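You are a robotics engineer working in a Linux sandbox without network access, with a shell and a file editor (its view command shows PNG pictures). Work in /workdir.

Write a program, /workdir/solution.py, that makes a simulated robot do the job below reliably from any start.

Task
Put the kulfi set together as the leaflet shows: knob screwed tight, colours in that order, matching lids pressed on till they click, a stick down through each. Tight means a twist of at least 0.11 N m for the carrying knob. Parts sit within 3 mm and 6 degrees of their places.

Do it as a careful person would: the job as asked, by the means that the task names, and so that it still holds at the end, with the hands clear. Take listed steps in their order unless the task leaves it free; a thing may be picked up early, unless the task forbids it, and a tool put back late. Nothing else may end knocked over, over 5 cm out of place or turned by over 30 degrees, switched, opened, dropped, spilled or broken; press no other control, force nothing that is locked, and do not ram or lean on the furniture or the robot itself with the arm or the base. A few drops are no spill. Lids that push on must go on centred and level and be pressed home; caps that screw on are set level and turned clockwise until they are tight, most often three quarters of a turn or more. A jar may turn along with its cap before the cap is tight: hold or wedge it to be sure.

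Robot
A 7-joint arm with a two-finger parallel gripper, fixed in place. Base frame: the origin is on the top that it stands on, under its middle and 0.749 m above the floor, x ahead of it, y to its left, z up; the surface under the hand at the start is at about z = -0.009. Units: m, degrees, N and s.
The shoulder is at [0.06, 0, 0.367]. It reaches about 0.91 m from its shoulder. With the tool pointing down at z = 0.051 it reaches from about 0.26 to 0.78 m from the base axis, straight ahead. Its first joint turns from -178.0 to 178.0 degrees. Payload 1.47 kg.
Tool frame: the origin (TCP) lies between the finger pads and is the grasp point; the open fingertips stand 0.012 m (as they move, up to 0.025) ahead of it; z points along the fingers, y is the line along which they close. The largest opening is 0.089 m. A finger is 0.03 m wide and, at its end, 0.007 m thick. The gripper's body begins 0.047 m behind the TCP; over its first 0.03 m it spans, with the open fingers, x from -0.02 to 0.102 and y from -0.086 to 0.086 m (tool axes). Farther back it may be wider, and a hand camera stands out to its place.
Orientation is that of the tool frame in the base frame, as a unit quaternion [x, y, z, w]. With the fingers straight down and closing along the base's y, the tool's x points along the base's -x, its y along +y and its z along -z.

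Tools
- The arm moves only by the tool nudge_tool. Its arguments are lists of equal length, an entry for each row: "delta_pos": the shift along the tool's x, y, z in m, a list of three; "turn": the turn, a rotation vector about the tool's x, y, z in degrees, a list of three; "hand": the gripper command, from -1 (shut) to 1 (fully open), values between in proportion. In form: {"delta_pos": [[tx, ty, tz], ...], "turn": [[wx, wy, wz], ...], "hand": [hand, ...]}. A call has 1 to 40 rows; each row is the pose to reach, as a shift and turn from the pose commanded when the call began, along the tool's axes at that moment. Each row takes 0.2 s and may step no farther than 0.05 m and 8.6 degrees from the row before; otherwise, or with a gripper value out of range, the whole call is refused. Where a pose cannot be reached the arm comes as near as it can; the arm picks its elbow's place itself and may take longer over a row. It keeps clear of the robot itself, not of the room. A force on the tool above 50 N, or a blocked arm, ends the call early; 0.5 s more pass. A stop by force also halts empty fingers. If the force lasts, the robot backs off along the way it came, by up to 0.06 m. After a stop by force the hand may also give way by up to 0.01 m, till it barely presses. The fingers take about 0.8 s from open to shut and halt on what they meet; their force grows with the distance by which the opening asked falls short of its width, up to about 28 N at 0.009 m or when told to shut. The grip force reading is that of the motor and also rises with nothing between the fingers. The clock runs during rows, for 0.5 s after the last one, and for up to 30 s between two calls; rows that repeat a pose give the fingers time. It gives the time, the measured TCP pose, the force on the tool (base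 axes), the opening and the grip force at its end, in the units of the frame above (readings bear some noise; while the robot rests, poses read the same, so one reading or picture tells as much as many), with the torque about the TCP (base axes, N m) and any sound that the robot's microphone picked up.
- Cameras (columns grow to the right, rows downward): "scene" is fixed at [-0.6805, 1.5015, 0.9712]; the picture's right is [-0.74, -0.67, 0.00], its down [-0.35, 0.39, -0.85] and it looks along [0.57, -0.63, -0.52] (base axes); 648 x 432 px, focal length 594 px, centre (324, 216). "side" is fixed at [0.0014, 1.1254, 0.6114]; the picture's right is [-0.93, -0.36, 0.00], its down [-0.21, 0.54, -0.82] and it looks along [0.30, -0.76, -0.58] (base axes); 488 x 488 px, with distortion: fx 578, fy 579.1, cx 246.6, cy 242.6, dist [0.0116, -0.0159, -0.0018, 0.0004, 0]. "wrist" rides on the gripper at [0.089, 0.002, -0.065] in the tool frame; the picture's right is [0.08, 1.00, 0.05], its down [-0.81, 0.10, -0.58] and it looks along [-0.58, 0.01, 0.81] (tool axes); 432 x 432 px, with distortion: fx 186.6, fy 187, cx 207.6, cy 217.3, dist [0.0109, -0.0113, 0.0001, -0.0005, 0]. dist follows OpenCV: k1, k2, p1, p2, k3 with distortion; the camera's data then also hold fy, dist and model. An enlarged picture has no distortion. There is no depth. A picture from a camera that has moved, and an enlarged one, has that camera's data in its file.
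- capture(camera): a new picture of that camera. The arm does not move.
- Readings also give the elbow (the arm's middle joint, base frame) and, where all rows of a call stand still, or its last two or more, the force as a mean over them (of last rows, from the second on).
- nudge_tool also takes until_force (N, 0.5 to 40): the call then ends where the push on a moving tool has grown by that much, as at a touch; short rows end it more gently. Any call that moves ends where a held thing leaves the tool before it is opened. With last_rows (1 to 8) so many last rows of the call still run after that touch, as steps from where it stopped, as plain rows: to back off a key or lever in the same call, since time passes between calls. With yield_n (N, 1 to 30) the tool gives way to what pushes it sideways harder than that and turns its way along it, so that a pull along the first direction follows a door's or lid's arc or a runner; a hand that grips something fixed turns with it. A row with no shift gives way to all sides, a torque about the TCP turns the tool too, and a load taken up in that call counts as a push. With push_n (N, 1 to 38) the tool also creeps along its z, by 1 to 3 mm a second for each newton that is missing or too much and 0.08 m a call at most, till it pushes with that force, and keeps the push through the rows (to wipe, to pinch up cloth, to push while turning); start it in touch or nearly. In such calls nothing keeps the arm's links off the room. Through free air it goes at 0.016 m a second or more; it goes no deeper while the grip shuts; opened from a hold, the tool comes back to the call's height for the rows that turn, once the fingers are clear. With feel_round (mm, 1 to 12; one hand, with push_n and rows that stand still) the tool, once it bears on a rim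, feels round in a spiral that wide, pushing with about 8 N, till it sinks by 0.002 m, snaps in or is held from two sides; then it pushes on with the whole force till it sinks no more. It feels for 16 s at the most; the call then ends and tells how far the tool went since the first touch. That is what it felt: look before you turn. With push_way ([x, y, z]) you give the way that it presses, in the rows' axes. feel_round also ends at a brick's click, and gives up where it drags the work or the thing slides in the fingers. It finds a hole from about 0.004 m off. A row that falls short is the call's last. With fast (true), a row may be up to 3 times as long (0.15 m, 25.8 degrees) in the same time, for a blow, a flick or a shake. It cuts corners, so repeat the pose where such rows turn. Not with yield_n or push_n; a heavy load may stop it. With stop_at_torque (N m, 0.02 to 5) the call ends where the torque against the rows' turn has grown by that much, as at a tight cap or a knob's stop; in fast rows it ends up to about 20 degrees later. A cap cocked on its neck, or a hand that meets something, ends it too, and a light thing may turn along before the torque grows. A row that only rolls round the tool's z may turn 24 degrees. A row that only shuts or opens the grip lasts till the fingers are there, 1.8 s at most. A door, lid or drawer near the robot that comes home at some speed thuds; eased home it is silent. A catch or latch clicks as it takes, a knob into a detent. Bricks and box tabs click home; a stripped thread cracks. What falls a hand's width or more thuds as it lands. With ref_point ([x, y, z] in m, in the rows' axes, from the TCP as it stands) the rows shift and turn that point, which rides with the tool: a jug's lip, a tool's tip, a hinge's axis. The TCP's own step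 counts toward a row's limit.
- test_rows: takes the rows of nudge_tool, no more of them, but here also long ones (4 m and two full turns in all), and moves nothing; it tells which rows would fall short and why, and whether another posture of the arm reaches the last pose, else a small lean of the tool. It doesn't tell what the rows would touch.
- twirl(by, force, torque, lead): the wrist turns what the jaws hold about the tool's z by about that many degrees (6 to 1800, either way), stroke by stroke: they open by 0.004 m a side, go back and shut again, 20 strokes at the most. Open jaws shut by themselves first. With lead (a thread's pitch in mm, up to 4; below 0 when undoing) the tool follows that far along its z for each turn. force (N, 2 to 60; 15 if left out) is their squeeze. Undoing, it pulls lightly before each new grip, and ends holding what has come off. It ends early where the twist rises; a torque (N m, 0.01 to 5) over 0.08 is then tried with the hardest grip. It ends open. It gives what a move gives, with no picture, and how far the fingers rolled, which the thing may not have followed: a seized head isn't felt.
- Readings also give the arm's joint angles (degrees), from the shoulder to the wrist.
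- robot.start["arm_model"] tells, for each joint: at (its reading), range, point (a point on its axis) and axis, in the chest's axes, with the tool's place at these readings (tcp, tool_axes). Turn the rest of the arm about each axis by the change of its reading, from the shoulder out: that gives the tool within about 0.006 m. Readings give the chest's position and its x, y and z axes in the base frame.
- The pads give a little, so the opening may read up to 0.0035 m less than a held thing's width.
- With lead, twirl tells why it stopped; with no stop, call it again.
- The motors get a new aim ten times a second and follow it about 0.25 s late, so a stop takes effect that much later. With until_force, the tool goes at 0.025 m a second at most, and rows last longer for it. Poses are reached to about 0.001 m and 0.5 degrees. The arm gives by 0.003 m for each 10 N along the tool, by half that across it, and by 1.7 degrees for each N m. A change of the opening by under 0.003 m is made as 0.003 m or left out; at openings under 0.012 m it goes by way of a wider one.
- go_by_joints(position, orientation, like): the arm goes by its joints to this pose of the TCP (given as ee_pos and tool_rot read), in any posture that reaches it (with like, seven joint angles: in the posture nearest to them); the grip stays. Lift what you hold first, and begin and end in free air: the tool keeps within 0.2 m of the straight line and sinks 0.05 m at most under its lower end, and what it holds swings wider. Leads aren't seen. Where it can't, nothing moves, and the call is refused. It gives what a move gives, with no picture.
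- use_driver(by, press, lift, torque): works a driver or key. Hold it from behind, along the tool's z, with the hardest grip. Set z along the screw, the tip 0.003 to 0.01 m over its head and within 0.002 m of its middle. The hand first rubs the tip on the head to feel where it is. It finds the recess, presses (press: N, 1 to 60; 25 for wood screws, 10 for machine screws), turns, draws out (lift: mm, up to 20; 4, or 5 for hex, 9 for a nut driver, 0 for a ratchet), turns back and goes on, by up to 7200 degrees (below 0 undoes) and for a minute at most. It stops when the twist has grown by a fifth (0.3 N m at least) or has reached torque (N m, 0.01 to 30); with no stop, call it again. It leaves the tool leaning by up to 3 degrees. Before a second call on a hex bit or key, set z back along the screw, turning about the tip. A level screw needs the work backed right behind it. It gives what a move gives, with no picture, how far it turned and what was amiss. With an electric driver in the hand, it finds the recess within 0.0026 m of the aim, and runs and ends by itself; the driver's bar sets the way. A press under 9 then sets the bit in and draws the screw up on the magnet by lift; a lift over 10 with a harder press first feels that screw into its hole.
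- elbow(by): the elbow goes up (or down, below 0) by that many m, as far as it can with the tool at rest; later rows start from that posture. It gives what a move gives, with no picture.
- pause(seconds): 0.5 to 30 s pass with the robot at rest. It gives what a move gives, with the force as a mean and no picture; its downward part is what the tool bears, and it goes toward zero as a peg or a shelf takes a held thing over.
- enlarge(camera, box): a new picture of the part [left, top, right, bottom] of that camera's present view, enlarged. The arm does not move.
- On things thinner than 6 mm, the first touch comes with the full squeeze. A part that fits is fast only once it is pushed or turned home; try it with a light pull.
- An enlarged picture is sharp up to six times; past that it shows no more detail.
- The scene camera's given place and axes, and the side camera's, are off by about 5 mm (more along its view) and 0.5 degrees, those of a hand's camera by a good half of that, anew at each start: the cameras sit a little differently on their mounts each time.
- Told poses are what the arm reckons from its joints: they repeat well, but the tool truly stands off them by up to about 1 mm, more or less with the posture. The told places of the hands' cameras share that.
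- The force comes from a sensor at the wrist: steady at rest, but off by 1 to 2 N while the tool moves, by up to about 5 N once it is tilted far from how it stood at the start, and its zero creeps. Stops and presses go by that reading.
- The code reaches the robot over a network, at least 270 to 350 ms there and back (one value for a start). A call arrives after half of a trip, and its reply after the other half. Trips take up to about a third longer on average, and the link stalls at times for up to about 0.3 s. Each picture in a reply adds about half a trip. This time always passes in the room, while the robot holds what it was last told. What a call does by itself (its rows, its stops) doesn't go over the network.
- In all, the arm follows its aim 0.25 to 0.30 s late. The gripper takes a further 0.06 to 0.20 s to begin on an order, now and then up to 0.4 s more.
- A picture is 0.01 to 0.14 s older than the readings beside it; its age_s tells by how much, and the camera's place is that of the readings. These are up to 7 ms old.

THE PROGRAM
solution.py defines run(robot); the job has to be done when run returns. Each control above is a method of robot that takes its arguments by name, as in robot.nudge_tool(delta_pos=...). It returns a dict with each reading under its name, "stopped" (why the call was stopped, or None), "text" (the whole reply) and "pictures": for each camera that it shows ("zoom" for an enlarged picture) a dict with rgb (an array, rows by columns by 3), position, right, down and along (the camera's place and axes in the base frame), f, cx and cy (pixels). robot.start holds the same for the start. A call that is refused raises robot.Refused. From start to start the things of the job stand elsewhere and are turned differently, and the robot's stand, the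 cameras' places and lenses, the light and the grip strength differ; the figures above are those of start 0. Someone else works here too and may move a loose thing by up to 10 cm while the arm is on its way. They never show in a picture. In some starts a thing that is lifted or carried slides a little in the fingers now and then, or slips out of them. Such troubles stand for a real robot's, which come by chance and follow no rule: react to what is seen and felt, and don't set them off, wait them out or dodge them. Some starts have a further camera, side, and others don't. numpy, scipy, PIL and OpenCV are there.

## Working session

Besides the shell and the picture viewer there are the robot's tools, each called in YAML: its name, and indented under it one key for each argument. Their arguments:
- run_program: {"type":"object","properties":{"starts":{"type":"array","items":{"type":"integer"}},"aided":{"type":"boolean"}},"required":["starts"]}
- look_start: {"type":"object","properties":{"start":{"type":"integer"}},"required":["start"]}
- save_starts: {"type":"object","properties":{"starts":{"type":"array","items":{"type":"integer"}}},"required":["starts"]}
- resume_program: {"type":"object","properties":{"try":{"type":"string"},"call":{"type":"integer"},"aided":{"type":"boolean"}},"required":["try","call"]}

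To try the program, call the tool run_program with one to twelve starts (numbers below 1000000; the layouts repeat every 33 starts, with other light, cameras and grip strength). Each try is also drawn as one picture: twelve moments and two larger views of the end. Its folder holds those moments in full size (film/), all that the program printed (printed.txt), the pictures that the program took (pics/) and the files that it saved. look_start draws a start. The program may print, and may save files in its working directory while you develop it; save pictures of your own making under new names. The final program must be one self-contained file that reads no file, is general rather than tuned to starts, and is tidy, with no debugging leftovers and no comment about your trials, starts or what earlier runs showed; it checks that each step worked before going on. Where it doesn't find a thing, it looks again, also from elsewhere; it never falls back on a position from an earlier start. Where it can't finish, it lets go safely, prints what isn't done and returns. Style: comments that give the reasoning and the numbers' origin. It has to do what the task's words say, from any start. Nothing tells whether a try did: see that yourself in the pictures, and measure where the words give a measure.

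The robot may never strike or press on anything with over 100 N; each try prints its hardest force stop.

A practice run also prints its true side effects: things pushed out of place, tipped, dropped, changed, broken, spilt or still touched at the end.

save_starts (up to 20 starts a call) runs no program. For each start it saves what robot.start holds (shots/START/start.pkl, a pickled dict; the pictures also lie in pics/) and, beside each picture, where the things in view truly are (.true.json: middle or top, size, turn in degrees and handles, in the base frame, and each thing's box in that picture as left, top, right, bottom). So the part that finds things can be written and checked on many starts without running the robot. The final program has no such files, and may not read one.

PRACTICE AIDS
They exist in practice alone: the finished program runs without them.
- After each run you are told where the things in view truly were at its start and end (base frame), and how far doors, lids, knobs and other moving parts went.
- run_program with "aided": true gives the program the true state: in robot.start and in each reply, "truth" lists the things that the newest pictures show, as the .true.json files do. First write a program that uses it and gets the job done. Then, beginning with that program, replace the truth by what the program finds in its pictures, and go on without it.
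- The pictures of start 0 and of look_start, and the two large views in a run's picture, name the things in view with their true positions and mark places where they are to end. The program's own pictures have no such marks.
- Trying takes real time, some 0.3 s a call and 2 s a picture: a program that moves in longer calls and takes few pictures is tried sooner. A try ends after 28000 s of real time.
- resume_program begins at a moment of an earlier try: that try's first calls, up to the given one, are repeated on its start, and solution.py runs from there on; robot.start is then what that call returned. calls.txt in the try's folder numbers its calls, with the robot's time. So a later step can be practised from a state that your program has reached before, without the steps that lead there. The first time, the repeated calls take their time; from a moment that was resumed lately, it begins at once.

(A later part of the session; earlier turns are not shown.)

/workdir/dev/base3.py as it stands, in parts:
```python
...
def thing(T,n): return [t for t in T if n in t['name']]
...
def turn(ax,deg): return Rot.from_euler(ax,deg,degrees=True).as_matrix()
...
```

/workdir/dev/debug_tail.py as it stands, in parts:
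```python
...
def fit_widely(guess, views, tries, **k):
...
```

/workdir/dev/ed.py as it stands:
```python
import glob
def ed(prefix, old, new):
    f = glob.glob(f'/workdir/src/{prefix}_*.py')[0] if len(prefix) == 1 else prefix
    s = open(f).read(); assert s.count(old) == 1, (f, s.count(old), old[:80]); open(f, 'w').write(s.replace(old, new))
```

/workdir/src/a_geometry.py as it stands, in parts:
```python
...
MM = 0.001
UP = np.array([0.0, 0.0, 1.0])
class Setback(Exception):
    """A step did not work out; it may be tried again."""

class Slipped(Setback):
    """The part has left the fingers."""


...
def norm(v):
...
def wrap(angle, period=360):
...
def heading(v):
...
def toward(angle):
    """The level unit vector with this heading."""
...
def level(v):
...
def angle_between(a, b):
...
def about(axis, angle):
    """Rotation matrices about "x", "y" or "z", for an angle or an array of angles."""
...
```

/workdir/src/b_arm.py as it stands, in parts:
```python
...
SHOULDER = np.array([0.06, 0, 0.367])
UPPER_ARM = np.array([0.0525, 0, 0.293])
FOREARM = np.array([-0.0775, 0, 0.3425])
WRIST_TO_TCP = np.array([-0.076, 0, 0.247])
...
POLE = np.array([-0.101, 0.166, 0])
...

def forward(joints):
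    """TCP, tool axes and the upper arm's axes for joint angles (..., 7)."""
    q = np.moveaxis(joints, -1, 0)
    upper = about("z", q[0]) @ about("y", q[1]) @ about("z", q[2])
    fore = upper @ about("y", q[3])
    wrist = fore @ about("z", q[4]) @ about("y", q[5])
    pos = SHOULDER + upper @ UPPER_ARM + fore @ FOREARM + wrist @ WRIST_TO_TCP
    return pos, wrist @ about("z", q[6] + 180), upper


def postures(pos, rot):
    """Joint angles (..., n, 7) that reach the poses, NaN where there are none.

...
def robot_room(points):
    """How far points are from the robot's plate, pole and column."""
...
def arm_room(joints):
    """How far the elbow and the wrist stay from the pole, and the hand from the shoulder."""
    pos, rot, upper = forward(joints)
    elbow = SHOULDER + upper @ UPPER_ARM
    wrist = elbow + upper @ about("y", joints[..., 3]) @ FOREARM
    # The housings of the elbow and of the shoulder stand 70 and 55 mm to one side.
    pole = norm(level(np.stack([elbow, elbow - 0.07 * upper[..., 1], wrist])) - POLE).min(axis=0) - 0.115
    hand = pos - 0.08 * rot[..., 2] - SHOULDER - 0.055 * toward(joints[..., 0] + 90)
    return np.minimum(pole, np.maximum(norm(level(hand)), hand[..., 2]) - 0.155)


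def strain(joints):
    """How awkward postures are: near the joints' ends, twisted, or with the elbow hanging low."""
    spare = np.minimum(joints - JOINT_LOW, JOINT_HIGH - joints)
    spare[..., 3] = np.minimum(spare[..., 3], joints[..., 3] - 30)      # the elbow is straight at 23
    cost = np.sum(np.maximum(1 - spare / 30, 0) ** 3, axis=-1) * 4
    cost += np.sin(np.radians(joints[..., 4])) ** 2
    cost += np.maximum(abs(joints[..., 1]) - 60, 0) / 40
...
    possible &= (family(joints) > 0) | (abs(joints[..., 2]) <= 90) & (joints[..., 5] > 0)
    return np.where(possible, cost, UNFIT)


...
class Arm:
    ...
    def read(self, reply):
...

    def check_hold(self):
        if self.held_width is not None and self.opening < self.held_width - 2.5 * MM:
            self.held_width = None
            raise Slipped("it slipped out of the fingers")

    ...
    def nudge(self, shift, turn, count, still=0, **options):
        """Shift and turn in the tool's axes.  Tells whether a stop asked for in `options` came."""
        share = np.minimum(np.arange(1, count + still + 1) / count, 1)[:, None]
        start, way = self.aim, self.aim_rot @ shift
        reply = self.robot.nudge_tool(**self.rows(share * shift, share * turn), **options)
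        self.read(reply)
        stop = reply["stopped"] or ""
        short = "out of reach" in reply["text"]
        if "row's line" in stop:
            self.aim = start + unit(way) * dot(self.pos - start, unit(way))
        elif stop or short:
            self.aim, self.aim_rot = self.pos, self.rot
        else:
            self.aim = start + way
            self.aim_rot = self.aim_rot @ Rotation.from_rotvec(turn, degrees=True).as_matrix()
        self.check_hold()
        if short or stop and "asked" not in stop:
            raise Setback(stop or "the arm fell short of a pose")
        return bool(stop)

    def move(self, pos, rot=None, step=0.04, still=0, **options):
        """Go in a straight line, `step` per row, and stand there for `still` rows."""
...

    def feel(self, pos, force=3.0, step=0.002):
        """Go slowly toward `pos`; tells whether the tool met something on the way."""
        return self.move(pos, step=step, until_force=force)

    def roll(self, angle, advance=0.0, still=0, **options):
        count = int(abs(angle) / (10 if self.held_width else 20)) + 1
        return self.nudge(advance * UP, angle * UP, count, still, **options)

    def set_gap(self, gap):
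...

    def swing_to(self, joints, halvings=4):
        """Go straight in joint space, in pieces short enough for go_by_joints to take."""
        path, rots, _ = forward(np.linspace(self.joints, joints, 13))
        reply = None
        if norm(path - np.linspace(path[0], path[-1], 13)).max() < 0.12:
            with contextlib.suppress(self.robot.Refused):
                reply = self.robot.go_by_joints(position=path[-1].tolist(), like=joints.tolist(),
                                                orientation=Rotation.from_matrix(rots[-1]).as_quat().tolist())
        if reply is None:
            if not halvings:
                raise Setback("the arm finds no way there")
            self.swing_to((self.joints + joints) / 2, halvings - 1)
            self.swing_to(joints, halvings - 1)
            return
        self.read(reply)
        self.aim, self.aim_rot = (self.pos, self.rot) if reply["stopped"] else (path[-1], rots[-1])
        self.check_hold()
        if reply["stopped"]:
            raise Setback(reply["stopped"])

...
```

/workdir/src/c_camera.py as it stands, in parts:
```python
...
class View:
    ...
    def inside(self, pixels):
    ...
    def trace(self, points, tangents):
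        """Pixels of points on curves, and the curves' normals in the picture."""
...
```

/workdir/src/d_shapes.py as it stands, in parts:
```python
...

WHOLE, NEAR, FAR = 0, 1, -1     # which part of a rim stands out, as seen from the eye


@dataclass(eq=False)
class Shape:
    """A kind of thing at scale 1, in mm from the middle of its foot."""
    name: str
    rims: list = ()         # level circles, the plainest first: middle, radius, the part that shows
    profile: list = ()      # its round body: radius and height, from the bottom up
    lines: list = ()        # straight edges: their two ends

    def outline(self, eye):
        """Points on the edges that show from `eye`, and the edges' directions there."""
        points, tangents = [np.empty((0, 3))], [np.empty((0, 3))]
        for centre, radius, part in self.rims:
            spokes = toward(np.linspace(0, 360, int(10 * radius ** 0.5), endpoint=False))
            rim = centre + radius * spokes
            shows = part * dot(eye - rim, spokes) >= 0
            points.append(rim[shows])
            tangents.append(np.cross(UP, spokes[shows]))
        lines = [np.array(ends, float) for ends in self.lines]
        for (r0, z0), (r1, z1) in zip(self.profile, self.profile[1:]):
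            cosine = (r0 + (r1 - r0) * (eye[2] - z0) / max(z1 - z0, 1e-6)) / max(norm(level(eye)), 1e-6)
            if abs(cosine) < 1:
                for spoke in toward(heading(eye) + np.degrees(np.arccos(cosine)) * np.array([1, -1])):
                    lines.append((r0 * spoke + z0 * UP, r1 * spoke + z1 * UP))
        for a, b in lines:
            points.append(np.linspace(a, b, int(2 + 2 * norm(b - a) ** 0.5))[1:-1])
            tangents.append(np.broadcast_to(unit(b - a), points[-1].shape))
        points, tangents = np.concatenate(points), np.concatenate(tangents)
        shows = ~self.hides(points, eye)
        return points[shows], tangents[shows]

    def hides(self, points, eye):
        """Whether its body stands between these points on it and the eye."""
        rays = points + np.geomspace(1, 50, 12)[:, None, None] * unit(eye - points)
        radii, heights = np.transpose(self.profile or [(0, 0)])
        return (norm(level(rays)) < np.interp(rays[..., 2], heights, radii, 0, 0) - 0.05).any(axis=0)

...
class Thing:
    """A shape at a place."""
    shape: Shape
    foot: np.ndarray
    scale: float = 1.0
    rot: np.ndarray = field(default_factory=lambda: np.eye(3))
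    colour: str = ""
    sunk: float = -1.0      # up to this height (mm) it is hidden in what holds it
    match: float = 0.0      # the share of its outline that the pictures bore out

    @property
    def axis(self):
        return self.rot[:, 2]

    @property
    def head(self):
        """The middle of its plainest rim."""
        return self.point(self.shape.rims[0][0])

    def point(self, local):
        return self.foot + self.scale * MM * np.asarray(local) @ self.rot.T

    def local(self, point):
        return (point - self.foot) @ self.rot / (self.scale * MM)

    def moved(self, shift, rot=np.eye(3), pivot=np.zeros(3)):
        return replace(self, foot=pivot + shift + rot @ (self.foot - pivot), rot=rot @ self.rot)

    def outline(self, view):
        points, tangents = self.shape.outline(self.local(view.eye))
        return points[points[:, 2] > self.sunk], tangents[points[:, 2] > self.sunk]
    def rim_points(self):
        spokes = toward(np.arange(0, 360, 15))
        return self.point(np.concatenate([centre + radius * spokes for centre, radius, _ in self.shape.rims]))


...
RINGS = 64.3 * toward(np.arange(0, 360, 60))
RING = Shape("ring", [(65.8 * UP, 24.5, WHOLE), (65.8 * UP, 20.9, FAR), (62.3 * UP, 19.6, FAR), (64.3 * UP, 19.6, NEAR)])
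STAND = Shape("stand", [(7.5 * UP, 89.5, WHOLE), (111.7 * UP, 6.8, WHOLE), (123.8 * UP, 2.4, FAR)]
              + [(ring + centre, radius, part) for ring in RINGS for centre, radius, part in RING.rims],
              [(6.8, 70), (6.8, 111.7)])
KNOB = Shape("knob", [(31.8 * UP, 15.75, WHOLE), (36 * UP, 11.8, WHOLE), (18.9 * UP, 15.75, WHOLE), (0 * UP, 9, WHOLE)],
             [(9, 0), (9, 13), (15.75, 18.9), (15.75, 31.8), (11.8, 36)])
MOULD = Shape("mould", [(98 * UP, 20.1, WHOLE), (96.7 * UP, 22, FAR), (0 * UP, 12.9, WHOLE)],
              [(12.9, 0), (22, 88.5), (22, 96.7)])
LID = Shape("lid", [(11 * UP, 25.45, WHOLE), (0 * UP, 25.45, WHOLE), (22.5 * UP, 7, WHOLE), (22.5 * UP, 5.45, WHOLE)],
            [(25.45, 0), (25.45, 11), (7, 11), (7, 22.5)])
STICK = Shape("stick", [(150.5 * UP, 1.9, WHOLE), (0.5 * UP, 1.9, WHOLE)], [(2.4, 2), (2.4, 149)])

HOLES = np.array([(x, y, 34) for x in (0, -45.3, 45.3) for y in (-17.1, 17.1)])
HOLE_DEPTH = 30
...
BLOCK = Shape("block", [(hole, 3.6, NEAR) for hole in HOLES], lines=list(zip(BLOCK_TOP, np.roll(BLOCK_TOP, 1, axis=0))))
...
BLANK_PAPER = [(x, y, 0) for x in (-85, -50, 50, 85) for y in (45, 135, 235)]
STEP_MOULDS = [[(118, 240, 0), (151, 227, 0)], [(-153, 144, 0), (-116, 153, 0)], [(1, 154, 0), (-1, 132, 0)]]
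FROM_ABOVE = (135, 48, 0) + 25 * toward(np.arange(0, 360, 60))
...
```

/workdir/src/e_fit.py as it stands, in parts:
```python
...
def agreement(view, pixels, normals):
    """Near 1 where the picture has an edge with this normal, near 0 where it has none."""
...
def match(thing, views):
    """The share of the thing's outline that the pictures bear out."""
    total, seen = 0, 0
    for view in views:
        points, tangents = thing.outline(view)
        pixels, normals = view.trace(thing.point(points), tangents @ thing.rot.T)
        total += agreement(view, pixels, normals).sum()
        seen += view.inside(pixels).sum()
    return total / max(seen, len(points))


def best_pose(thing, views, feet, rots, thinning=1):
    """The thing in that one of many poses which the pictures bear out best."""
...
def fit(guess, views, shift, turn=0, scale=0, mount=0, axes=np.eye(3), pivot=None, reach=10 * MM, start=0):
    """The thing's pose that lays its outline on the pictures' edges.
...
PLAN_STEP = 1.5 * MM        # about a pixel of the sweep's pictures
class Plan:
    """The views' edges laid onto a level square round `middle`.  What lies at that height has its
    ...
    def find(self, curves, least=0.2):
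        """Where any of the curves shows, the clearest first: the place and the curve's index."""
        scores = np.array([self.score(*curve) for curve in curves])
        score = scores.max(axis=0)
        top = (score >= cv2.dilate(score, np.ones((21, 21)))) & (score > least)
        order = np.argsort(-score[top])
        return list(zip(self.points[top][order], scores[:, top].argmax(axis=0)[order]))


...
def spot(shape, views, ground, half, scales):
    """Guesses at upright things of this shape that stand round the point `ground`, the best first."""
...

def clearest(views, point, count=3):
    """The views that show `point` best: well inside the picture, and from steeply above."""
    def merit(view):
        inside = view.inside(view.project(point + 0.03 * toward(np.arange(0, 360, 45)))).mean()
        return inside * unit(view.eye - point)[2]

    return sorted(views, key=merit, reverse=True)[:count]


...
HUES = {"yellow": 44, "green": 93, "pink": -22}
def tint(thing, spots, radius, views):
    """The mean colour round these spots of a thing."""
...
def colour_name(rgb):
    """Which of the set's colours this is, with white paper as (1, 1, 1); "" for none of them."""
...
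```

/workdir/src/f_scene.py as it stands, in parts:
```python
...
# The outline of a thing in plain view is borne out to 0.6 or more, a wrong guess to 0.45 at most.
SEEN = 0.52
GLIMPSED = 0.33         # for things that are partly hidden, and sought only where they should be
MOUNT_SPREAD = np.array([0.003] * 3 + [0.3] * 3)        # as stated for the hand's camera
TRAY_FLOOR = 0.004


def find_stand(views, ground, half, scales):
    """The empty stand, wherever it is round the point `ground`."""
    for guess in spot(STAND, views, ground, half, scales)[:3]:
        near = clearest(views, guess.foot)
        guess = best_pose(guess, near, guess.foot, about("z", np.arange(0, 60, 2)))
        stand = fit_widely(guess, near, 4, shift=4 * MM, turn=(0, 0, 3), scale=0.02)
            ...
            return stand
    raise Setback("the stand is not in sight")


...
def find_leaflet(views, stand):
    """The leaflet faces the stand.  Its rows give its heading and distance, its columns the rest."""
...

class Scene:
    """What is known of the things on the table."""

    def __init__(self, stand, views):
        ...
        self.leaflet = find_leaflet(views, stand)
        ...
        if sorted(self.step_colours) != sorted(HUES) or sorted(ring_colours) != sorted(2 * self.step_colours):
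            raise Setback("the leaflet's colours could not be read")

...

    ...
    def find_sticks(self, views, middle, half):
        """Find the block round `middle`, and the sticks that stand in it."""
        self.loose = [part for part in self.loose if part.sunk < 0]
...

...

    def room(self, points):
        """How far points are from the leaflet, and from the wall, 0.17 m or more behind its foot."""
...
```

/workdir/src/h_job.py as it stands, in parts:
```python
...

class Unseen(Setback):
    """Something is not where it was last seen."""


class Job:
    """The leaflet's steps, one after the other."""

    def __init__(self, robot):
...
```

View /workdir/dev/m0.png

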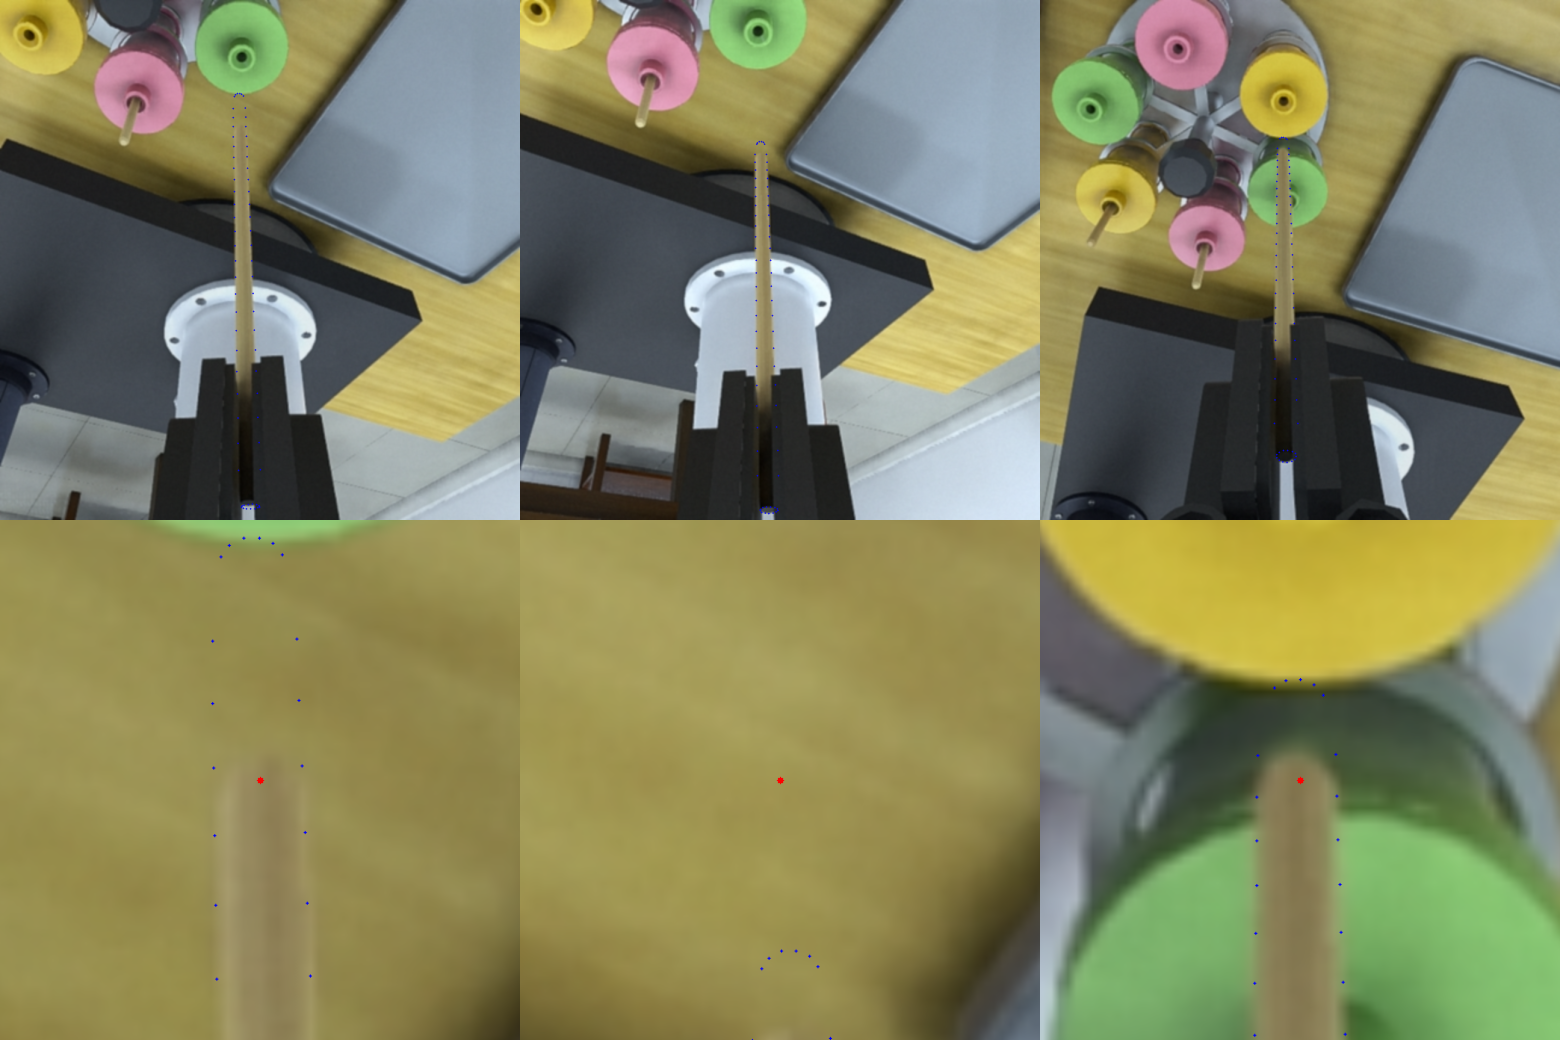

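```bash
cd /workdir && cp -r src backup/src_023 && cd dev && python3 - <<'P'
from ed import ed
# ---------------- a
ed('a','''class Slipped(Setback):
    """The part has left the fingers."""
''','''class Unseen(Setback):
    """Something is not where it was last seen."""


class Slipped(Unseen):
    """The part has left the fingers."""
''')
# ---------------- b
ed('b','''def forward(joints):
    """TCP, tool axes and the upper arm's axes for joint angles (..., 7)."""
    q = np.moveaxis(joints, -1, 0)
    upper = about("z", q[0]) @ about("y", q[1]) @ about("z", q[2])
    fore = upper @ about("y", q[3])
    wrist = fore @ about("z", q[4]) @ about("y", q[5])
    pos = SHOULDER + upper @ UPPER_ARM + fore @ FOREARM + wrist @ WRIST_TO_TCP
    return pos, wrist @ about("z", q[6] + 180), upper
''','''def forward(joints):
    """For joint angles (..., 7): the TCP, the tool's axes, and the places of the elbow, of its
    housing (70 mm to one side) and of the wrist."""
    q = np.moveaxis(joints, -1, 0)
    upper = about("z", q[0]) @ about("y", q[1]) @ about("z", q[2])
    fore = upper @ about("y", q[3])
    hand = fore @ about("z", q[4]) @ about("y", q[5])
    elbow = SHOULDER + upper @ UPPER_ARM
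    wrist = elbow + fore @ FOREARM
    limbs = np.stack([elbow, elbow - 0.07 * upper[..., 1], wrist])
    return wrist + hand @ WRIST_TO_TCP, hand @ about("z", q[6] + 180), limbs
''')
ed('b','''    pos, rot, upper = forward(joints)
    elbow = SHOULDER + upper @ UPPER_ARM
    wrist = elbow + upper @ about("y", joints[..., 3]) @ FOREARM
    # The housings of the elbow and of the shoulder stand 70 and 55 mm to one side.
    pole = norm(level(np.stack([elbow, elbow - 0.07 * upper[..., 1], wrist])) - POLE).min(axis=0) - 0.115
    hand = pos - 0.08 * rot[..., 2] - SHOULDER - 0.055 * toward(joints[..., 0] + 90)
    return np.minimum(pole, np.maximum(norm(level(hand)), hand[..., 2]) - 0.155)
''','''    pos, rot, limbs = forward(joints)
    housing = SHOULDER + 0.055 * toward(joints[..., 0] + 90)
    hand = pos - 0.08 * rot[..., 2] - housing
    return np.minimum(norm(level(limbs) - POLE).min(axis=0) - 0.115, np.maximum(norm(level(hand)), hand[..., 2]) - 0.155)
''')
ed('b','''    cost += np.maximum(1 - arm_room(joints) / 0.04, 0)
    possible = (spare.min(axis=-1) > 3) & (arm_room(joints) > 0)
''','''    room = arm_room(joints)
    cost += np.maximum(1 - room / 0.04, 0)
    possible = (spare.min(axis=-1) > 3) & (room > 0)
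''')
ed('b','''    def check_hold(self):
        if self.held_width is not None and self.opening < self.held_width - 2.5 * MM:
''','''    def check_hold(self, stop=None):
        if self.held_width and (self.opening < self.held_width - 2 * MM or "left the tool" in str(stop)):
''')
ed('b','''        self.check_hold()
        if short or''','''        self.check_hold(stop)
        if short or''')
ed('b','''        self.check_hold()
        if reply["stopped"]:''','''        self.check_hold(reply["stopped"])
        if reply["stopped"]:''')
ed('b','halvings=4','halvings=6')
ed('b','''    def feel(self, pos, force=3.0, step=0.002):
        """Go slowly toward `pos`; tells whether the tool met something on the way."""
        return self.move(pos, step=step, until_force=force)

    def roll(self, angle, advance=0.0, still=0, **options):
        count = int(abs(angle) / (10 if self.held_width else 20)) + 1
        return self.nudge(advance * UP, angle * UP, count, still, **options)
''','''    def feel(self, pos, rot=None, force=3.0, step=0.002):
        """Go slowly toward `pos`; tells whether the tool met something on the way."""
        return self.move(pos, rot, step, until_force=force)

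    def roll(self, angle, step=20, advance=0.0, still=0, **options):
        """Turn about the tool's z, clockwise as the hand sees it, `step` per row."""
        return self.nudge(advance * UP, angle * UP, int(abs(angle) / step) + 1, still, **options)
''')
# ---------------- d
ed('d','''    lines: list = ()        # straight edges: their two ends
''','''    lines: list = ()        # straight edges: their two ends
    blanks: list = ()       # shapes that would show if its edges ran on where they should end
''')
ed('d','''    def point(self, local):''','''    @property
    def middle(self):
        return self.rim_points().mean(axis=0)

    @property
    def tilt(self):
        return angle_between(self.axis, UP)

    @property
    def lying(self):
        return self.tilt > 45

    def point(self, local):''')
ed('d','''        return self.point(np.concatenate([centre + radius * spokes for centre, radius, _ in self.shape.rims]))
''','''        circles = [rim[:2] for rim in self.shape.rims] + [(z * UP, radius) for radius, z in self.shape.profile[1:-1]]
        return self.point(np.concatenate([centre + radius * spokes for centre, radius in circles]))
''')
ed('d','''STICK = Shape("stick", [(150.5 * UP, 1.9, WHOLE), (0.5 * UP, 1.9, WHOLE)], [(2.4, 2), (2.4, 149)])
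''','''STICK = Shape("stick", [(150.5 * UP, 1.9, WHOLE), (0.5 * UP, 1.9, WHOLE)], [(2.4, z) for z in np.linspace(0, 151, 7)],
              blanks=[Shape("", profile=[(2.4, z), (2.4, z + 25)]) for z in (-25, 151)])
''')
s=open('/workdir/src/d_shapes.py').read()
s=s[:s.index('@dataclass\nclass Handling')]+'''@dataclass
class Handling:
    """How a part is gripped and where it goes, in mm."""
    waist: float        # the height at which the pads bear on it
    width: float        # its width there
    depth: float        # how far the fingertips go past that
    squeeze: float      # how far under that width the fingers are told to go
    lift: float         # how high the hand hovers over it, and lifts it straight
    seat: float         # its foot's height over the foot of what carries it
    entry: float        # how deep it goes into or over that
    play: float         # how far off the middle it still goes in
    fallen: float       # the tilt at which it comes to rest after a fall, in degrees


# The thin moulds get about 15 N; the other parts are solid where they are gripped.
HANDLING = {
    KNOB: Handling(waist=25, width=31.2, depth=12, squeeze=10, lift=75, seat=117.7, entry=6.1, play=0.8, fallen=71),
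    MOULD: Handling(waist=92, width=44, depth=12, squeeze=5.5, lift=115, seat=8, entry=58, play=2, fallen=84),
    LID: Handling(waist=18, width=14.2, depth=5, squeeze=10, lift=70, seat=91.3, entry=6.7, play=1.5, fallen=0),
    STICK: Handling(waist=134, width=4.8, depth=6, squeeze=10, lift=70, seat=-87, entry=110, play=2.5, fallen=90)}


def seat_on(stack, shape):
    """A part of this shape as it sits when it has just been set on the stack.

    A stack is the stand or a ring, with the colour that it takes, and then the parts fitted on it.
    """
    handling, carrier = HANDLING[shape], stack[-1]
    foot = carrier.point((handling.seat + handling.entry) * UP) - carrier.scale * MM * handling.entry * UP
    return Thing(shape, foot, carrier.scale, colour="" if shape is STICK else stack[0].colour,
                 sunk=handling.entry if shape in (MOULD, STICK) else BARE)


NEXT_PART = {STAND: KNOB, RING: MOULD, MOULD: LID, LID: STICK}
'''
s=s.replace('''    sunk: float = -1.0      # up''','''    sunk: float = BARE      # up''').replace('''WHOLE, NEAR, FAR = 0, 1, -1     # which part of a rim stands out, as seen from the eye
''','''WHOLE, NEAR, FAR = 0, 1, -1     # which part of a rim stands out, as seen from the eye
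BARE = -np.inf
''').replace('''    @property
    def axis(self):''','''    @property
    def name(self):
        return f"{self.colour} {self.shape.name}".strip()

    @property
    def axis(self):''')
open('/workdir/src/d_shapes.py','w').write(s)
# ---------------- e
ed('e','''    total, seen = 0, 0
    for view in views:
        points, tangents = thing.outline(view)
        pixels, normals = view.trace(thing.point(points), tangents @ thing.rot.T)
        total += agreement(view, pixels, normals).sum()
        seen += view.inside(pixels).sum()
    return total / max(seen, len(points))
''','''    def trace(shape, view):
        points, tangents = replace(thing, shape=shape).outline(view)
        return view.trace(thing.point(points), tangents @ thing.rot.T)

    total, seen = 0, 0
    for view in views:
        pixels, normals = trace(thing.shape, view)
        total += agreement(view, pixels, normals).sum()
        total -= sum(agreement(view, *trace(blank, view)).clip(0).sum() for blank in thing.shape.blanks)
        seen += view.inside(pixels).sum()
    return total / max(seen, len(pixels))
''')
ed('e','''        scores = np.array([self.score(*curve) for curve in curves])
        score = scores.max(axis=0)
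        top = (score >= cv2.dilate(score, np.ones((21, 21)))) & (score > least)
        order = np.argsort(-score[top])
        return list(zip(self.points[top][order], scores[:, top].argmax(axis=0)[order]))
''','''        best, which = np.float32(0), 0
        for k, curve in enumerate(curves):
            score = self.score(*curve)
            best, which = np.maximum(best, score), np.where(score > best, k, which)
        top = (best >= cv2.dilate(best, np.ones((21, 21)))) & (best > least)
        order = np.argsort(-best[top])
        return list(zip(self.points[top][order], which[top][order]))
''')
ed('e','''def clearest(''','''def spot_fallen(shape, views, ground, half, scale):
    """Guesses at fallen parts of this shape that lie round the point `ground`, the best first."""
    tilt = HANDLING[shape].fallen
    part = Thing(shape, np.zeros(3), scale, about("y", tilt))
    part = part.moved(-part.middle)
    eye = part.local(0.5 * UP)
    points, tangents = shape.outline(eye)
    for blank in shape.blanks:      # laid crosswise, they count against an edge that runs on
        beyond = blank.outline(eye)[0]
        points, tangents = np.concatenate([points, beyond]), np.concatenate([tangents, 0 * beyond + (0, 1, 0)])
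    points, tangents = part.point(points), tangents @ part.rot.T
    # From one heading to the next, its ends move by a plan step or two.
    count = int(np.sin(np.radians(tilt)) * np.pi * norm(points).max() / PLAN_STEP) | 1
    turns = about("z", np.linspace(0, 360, count, endpoint=False))
    plan = Plan(views, ground - part.rim_points()[:, 2].min() * UP, half)
    found = plan.find([(points @ turn.T, tangents @ turn.T) for turn in turns])
    return [part.moved(place, turns[k]) for place, k in found]


def clearest(''')
P
cat > /workdir/src/f2.tmp <<'P'
class Scene:
    """What is known of the things on the table."""

    def __init__(self, stand, views):
        self.scale, self.table = stand.scale, stand.foot[2]
        self.leaflet = find_leaflet(views, stand)
        self.white = tint(self.leaflet, BLANK_PAPER, 5, views)
        self.step_colours = [self.colour(self.leaflet, spots, 3, views) for spots in STEP_MOULDS]
        ring_colours = [self.colour(self.leaflet, disc, 6, views) for disc in FROM_ABOVE]
        if sorted(self.step_colours) != sorted(HUES) or sorted(ring_colours) != sorted(2 * self.step_colours):
            raise Setback("the leaflet's colours could not be read")

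        # The rings are alike; they are counted from the reader's right, as in the view from above.
        right = heading(self.leaflet.rot[:, 0])
        stand = replace(stand, rot=about("z", right + wrap(heading(stand.rot[:, 0]) - right, 60)), colour="black")
        rings = [Thing(RING, stand.point(ring), self.scale, colour=colour) for ring, colour in zip(RINGS, ring_colours)]
        self.stacks = [[base] for base in [stand] + rings]
        self.block = None
        self.loose = []

    @property
    def stand(self):
        return self.stacks[0][0]

    @property
    def things(self):
        return sum(self.stacks, self.loose)

    def colour(self, thing, spots, radius, views):
        return colour_name(tint(thing, spots, radius, views) / self.white)

    def ground(self, point):
        return level(point) + (self.table + TRAY_FLOOR) * UP

    def take_stock(self, views, held=None):
        """Find all loose parts anew: those that stand on the table, then any that are left."""
        self.loose, self.block = [], None
        self.find_sticks(views, self.stand.foot, 0.6)
        for shape in (LID, KNOB, MOULD):
            self.admit(self.standing(shape, views, self.stand.foot, 0.65), self.missing(shape, held))
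        for shape in HANDLING:
            if self.missing(shape, held):
                self.admit(self.strays(shape, views), self.missing(shape, held))

    def missing(self, shape, held):
        """The colours of those parts of this shape whose places are not known."""
        wanted = Counter({KNOB: ["black"], STICK: 6 * [""]}.get(shape, 2 * list(HUES)))
        return wanted - Counter(thing.colour for thing in self.things + [held] if thing and thing.shape is shape)

    def admit(self, parts, wanted):
        """Add the clearest of these parts to those known, as many of each colour as are wanted."""
        for part in sorted(parts, key=lambda part: -part.match):
            known = any(norm(other.middle - part.middle) < 0.02 for other in self.things if other.shape is part.shape)
            if wanted[part.colour] > 0 and not known:
                wanted[part.colour] -= 1
                self.home_of(part).append(part)

    def home_of(self, part):
        """The stack in which a part sits as it should, or else the loose parts.  A lid that has
        dropped onto its mould is still loose."""
        for stack in self.stacks:
            if NEXT_PART.get(stack[-1].shape) is part.shape is not LID:
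                seat = seat_on(stack, part.shape)
                if part.colour == seat.colour and norm(part.middle - seat.middle) < 3 * MM and part.tilt < 6:
                    return stack
        return self.loose

    def coloured(self, part, views):
        """The part with the colour that the views show, or with "?" for a colour that it can't have."""
        if part.shape is STICK:
            bamboo = self.colour(part, np.outer(np.arange(max(part.sunk, 0) + 5, 146, 5), UP), 0, views) == "yellow"
            return replace(part, colour="" if bamboo or part.sunk > 0 else "?")
        centre, radius, _ = part.shape.rims[0]
        return replace(part, colour=self.colour(part, centre, 0.75 * radius, views) or "?")

    def standing(self, shape, views, middle, half):
        """The parts of this shape that plainly stand on the table round `middle`."""
        for guess in spot(shape, views, self.ground(middle), half, [self.scale])[:20]:
            near = clearest(views, guess.head)
            part = fit(guess, near, 3 * MM, reach=4 * MM)
            on_table = abs(part.foot[2] - self.table) < 0.012 and robot_room(part.foot) > -0.02
            if part.match > PLAIN and on_table and norm(self.stand.local(part.foot)) > 90:
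                yield self.coloured(part, near)

    def strays(self, shape, views):
        """The parts of this shape that have dropped into a seat, or lie on the table or the stand."""
        seats = [seat_on(stack, shape) for stack in self.stacks if NEXT_PART.get(stack[-1].shape) is shape]
        guesses = spot_fallen(shape, views, self.ground(self.stand.foot), 0.6, self.scale)[:15]
        if shape is not STICK:      # it may stand askew on a tray's rim
            guesses += spot(shape, views, self.ground(self.stand.foot), 0.6, [self.scale])[:8]
        for height in SHELVES:
            guesses += spot_fallen(shape, views, self.stand.point(height * UP), 0.2, self.scale)[:3]
        for guess in seats + guesses:
            near = clearest(views, guess.middle, 4)
            if guess in seats:
                part = fit(guess, near, MM, 1, pivot=guess.middle, reach=3 * MM)
            else:
                part = fit_widely(guess, near, 3, shift=3 * MM, turn=6, pivot=guess.middle, reach=4 * MM)
            lowest = part.rim_points()[:, 2].min() - self.table
            if part.match > SEEN - 0.05 and lowest > -0.008 and min(robot_room(part.middle) + 0.02, self.room(part.middle)) > 0:
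                yield self.coloured(part, near)

    def find_sticks(self, views, middle, half):
        """Find the block round `middle`, and the sticks that stand in it."""
        self.loose = [part for part in self.loose if part.sunk != HOLE_DEPTH]
        turns = about("z", np.arange(0, 180, 3))
        points, tangents = BLOCK.outline(500 * UP)
        top = self.scale * MM * HOLES[0, 2] * UP
        curves = [(self.scale * MM * points @ turn.T, tangents @ turn.T) for turn in turns]
        blocks = [fit(Thing(BLOCK, place - top, self.scale, turns[k]), clearest(views, place), 3 * MM, (0, 0, 2),
                      reach=4 * MM) for place, k in Plan(views, self.ground(middle) + top, half).find(curves)[:4]]
        block = max(blocks, key=lambda thing: thing.match, default=None)
        if block is None or block.match < SEEN:
            return
        self.block = block
        # The holes let the sticks lean by up to 4 degrees.
        leans = about("x", np.arange(-4, 4.1, 0.3))[:, None] @ about("y", np.arange(-4, 4.1, 0.3))
        leans = leans[angle_between(leans[..., 2], UP) < 4]
        for waist in block.point(HOLES - HOLE_DEPTH / 3 * UP):
            near = clearest(views, waist + 0.07 * UP)
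            feet = waist - self.scale * MM * HOLE_DEPTH * 2 / 3 * leans[..., 2]
            stick = best_pose(Thing(STICK, feet[0], self.scale, sunk=HOLE_DEPTH), near, feet, leans)
            stick = fit(stick, near, (0.7 * MM, 0.7 * MM, 0.3 * MM), 1, pivot=waist, reach=1.5 * MM)
            if stick.match > GLIMPSED:
                self.loose.append(stick)

    def follow_stand(self, views, half):
        """Find the stand again, with all that is on it: somebody may have moved it by `half`."""
        stand, mark = self.stand, self.stacks[0][-1]
        tops = [[part for part in stack if part.shape is not STICK][-1] for stack in self.stacks]
        rims = [(stand.local(top.point(centre)), radius, part)
                for top in tops for centre, radius, part in top.shape.rims[:3] if centre[2] > top.sunk]
        whole = replace(stand, shape=Shape("set", rims))
        found = []
        for guess in [mark] + spot(mark.shape, views, mark.foot, half + 0.1, [self.scale])[:5]:
            near = clearest(views, guess.head, 5)
            foot = stand.foot + level(guess.foot - mark.foot)
            guess = best_pose(replace(whole, foot=foot), near, foot, about("z", np.arange(-30, 30)) @ stand.rot)
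            found.append(fit(guess, near, (3 * MM, 3 * MM, 0), (0, 0, 2), reach=4 * MM))
        whole = max(found, key=lambda thing: thing.match)
        if whole.match < GLIMPSED:
            raise Unseen("the stand is not in sight")
        for stack in self.stacks:
            stack[:] = [part.moved(whole.foot - stand.foot, whole.rot @ stand.rot.T, stand.foot) for part in stack]

    def obstacles(self, but):
        """Points on the edges of whatever else stands on the table."""
        return np.concatenate([thing.rim_points() for thing in self.things + [self.block] if thing not in (None, but)])

P
python3 - <<'P'
from ed import ed
import os
s=open('/workdir/src/f_scene.py').read()
s=s[:s.index('class Scene:')]+open('/workdir/src/f2.tmp').read()+s[s.index('    def room(self, points):'):]
open('/workdir/src/f_scene.py','w').write(s); os.remove('/workdir/src/f2.tmp')
ed('f','''SEEN = 0.52
''','''PLAIN = 0.6
SEEN = 0.52
''')
ed('f','''TRAY_FLOOR = 0.004
''','''TRAY_FLOOR = 0.004
SHELVES = (66, 106, 112, 122)       # heights (mm) of rings, moulds, lids and spouts on the stand
''')
P
```

```text
(no output)
```

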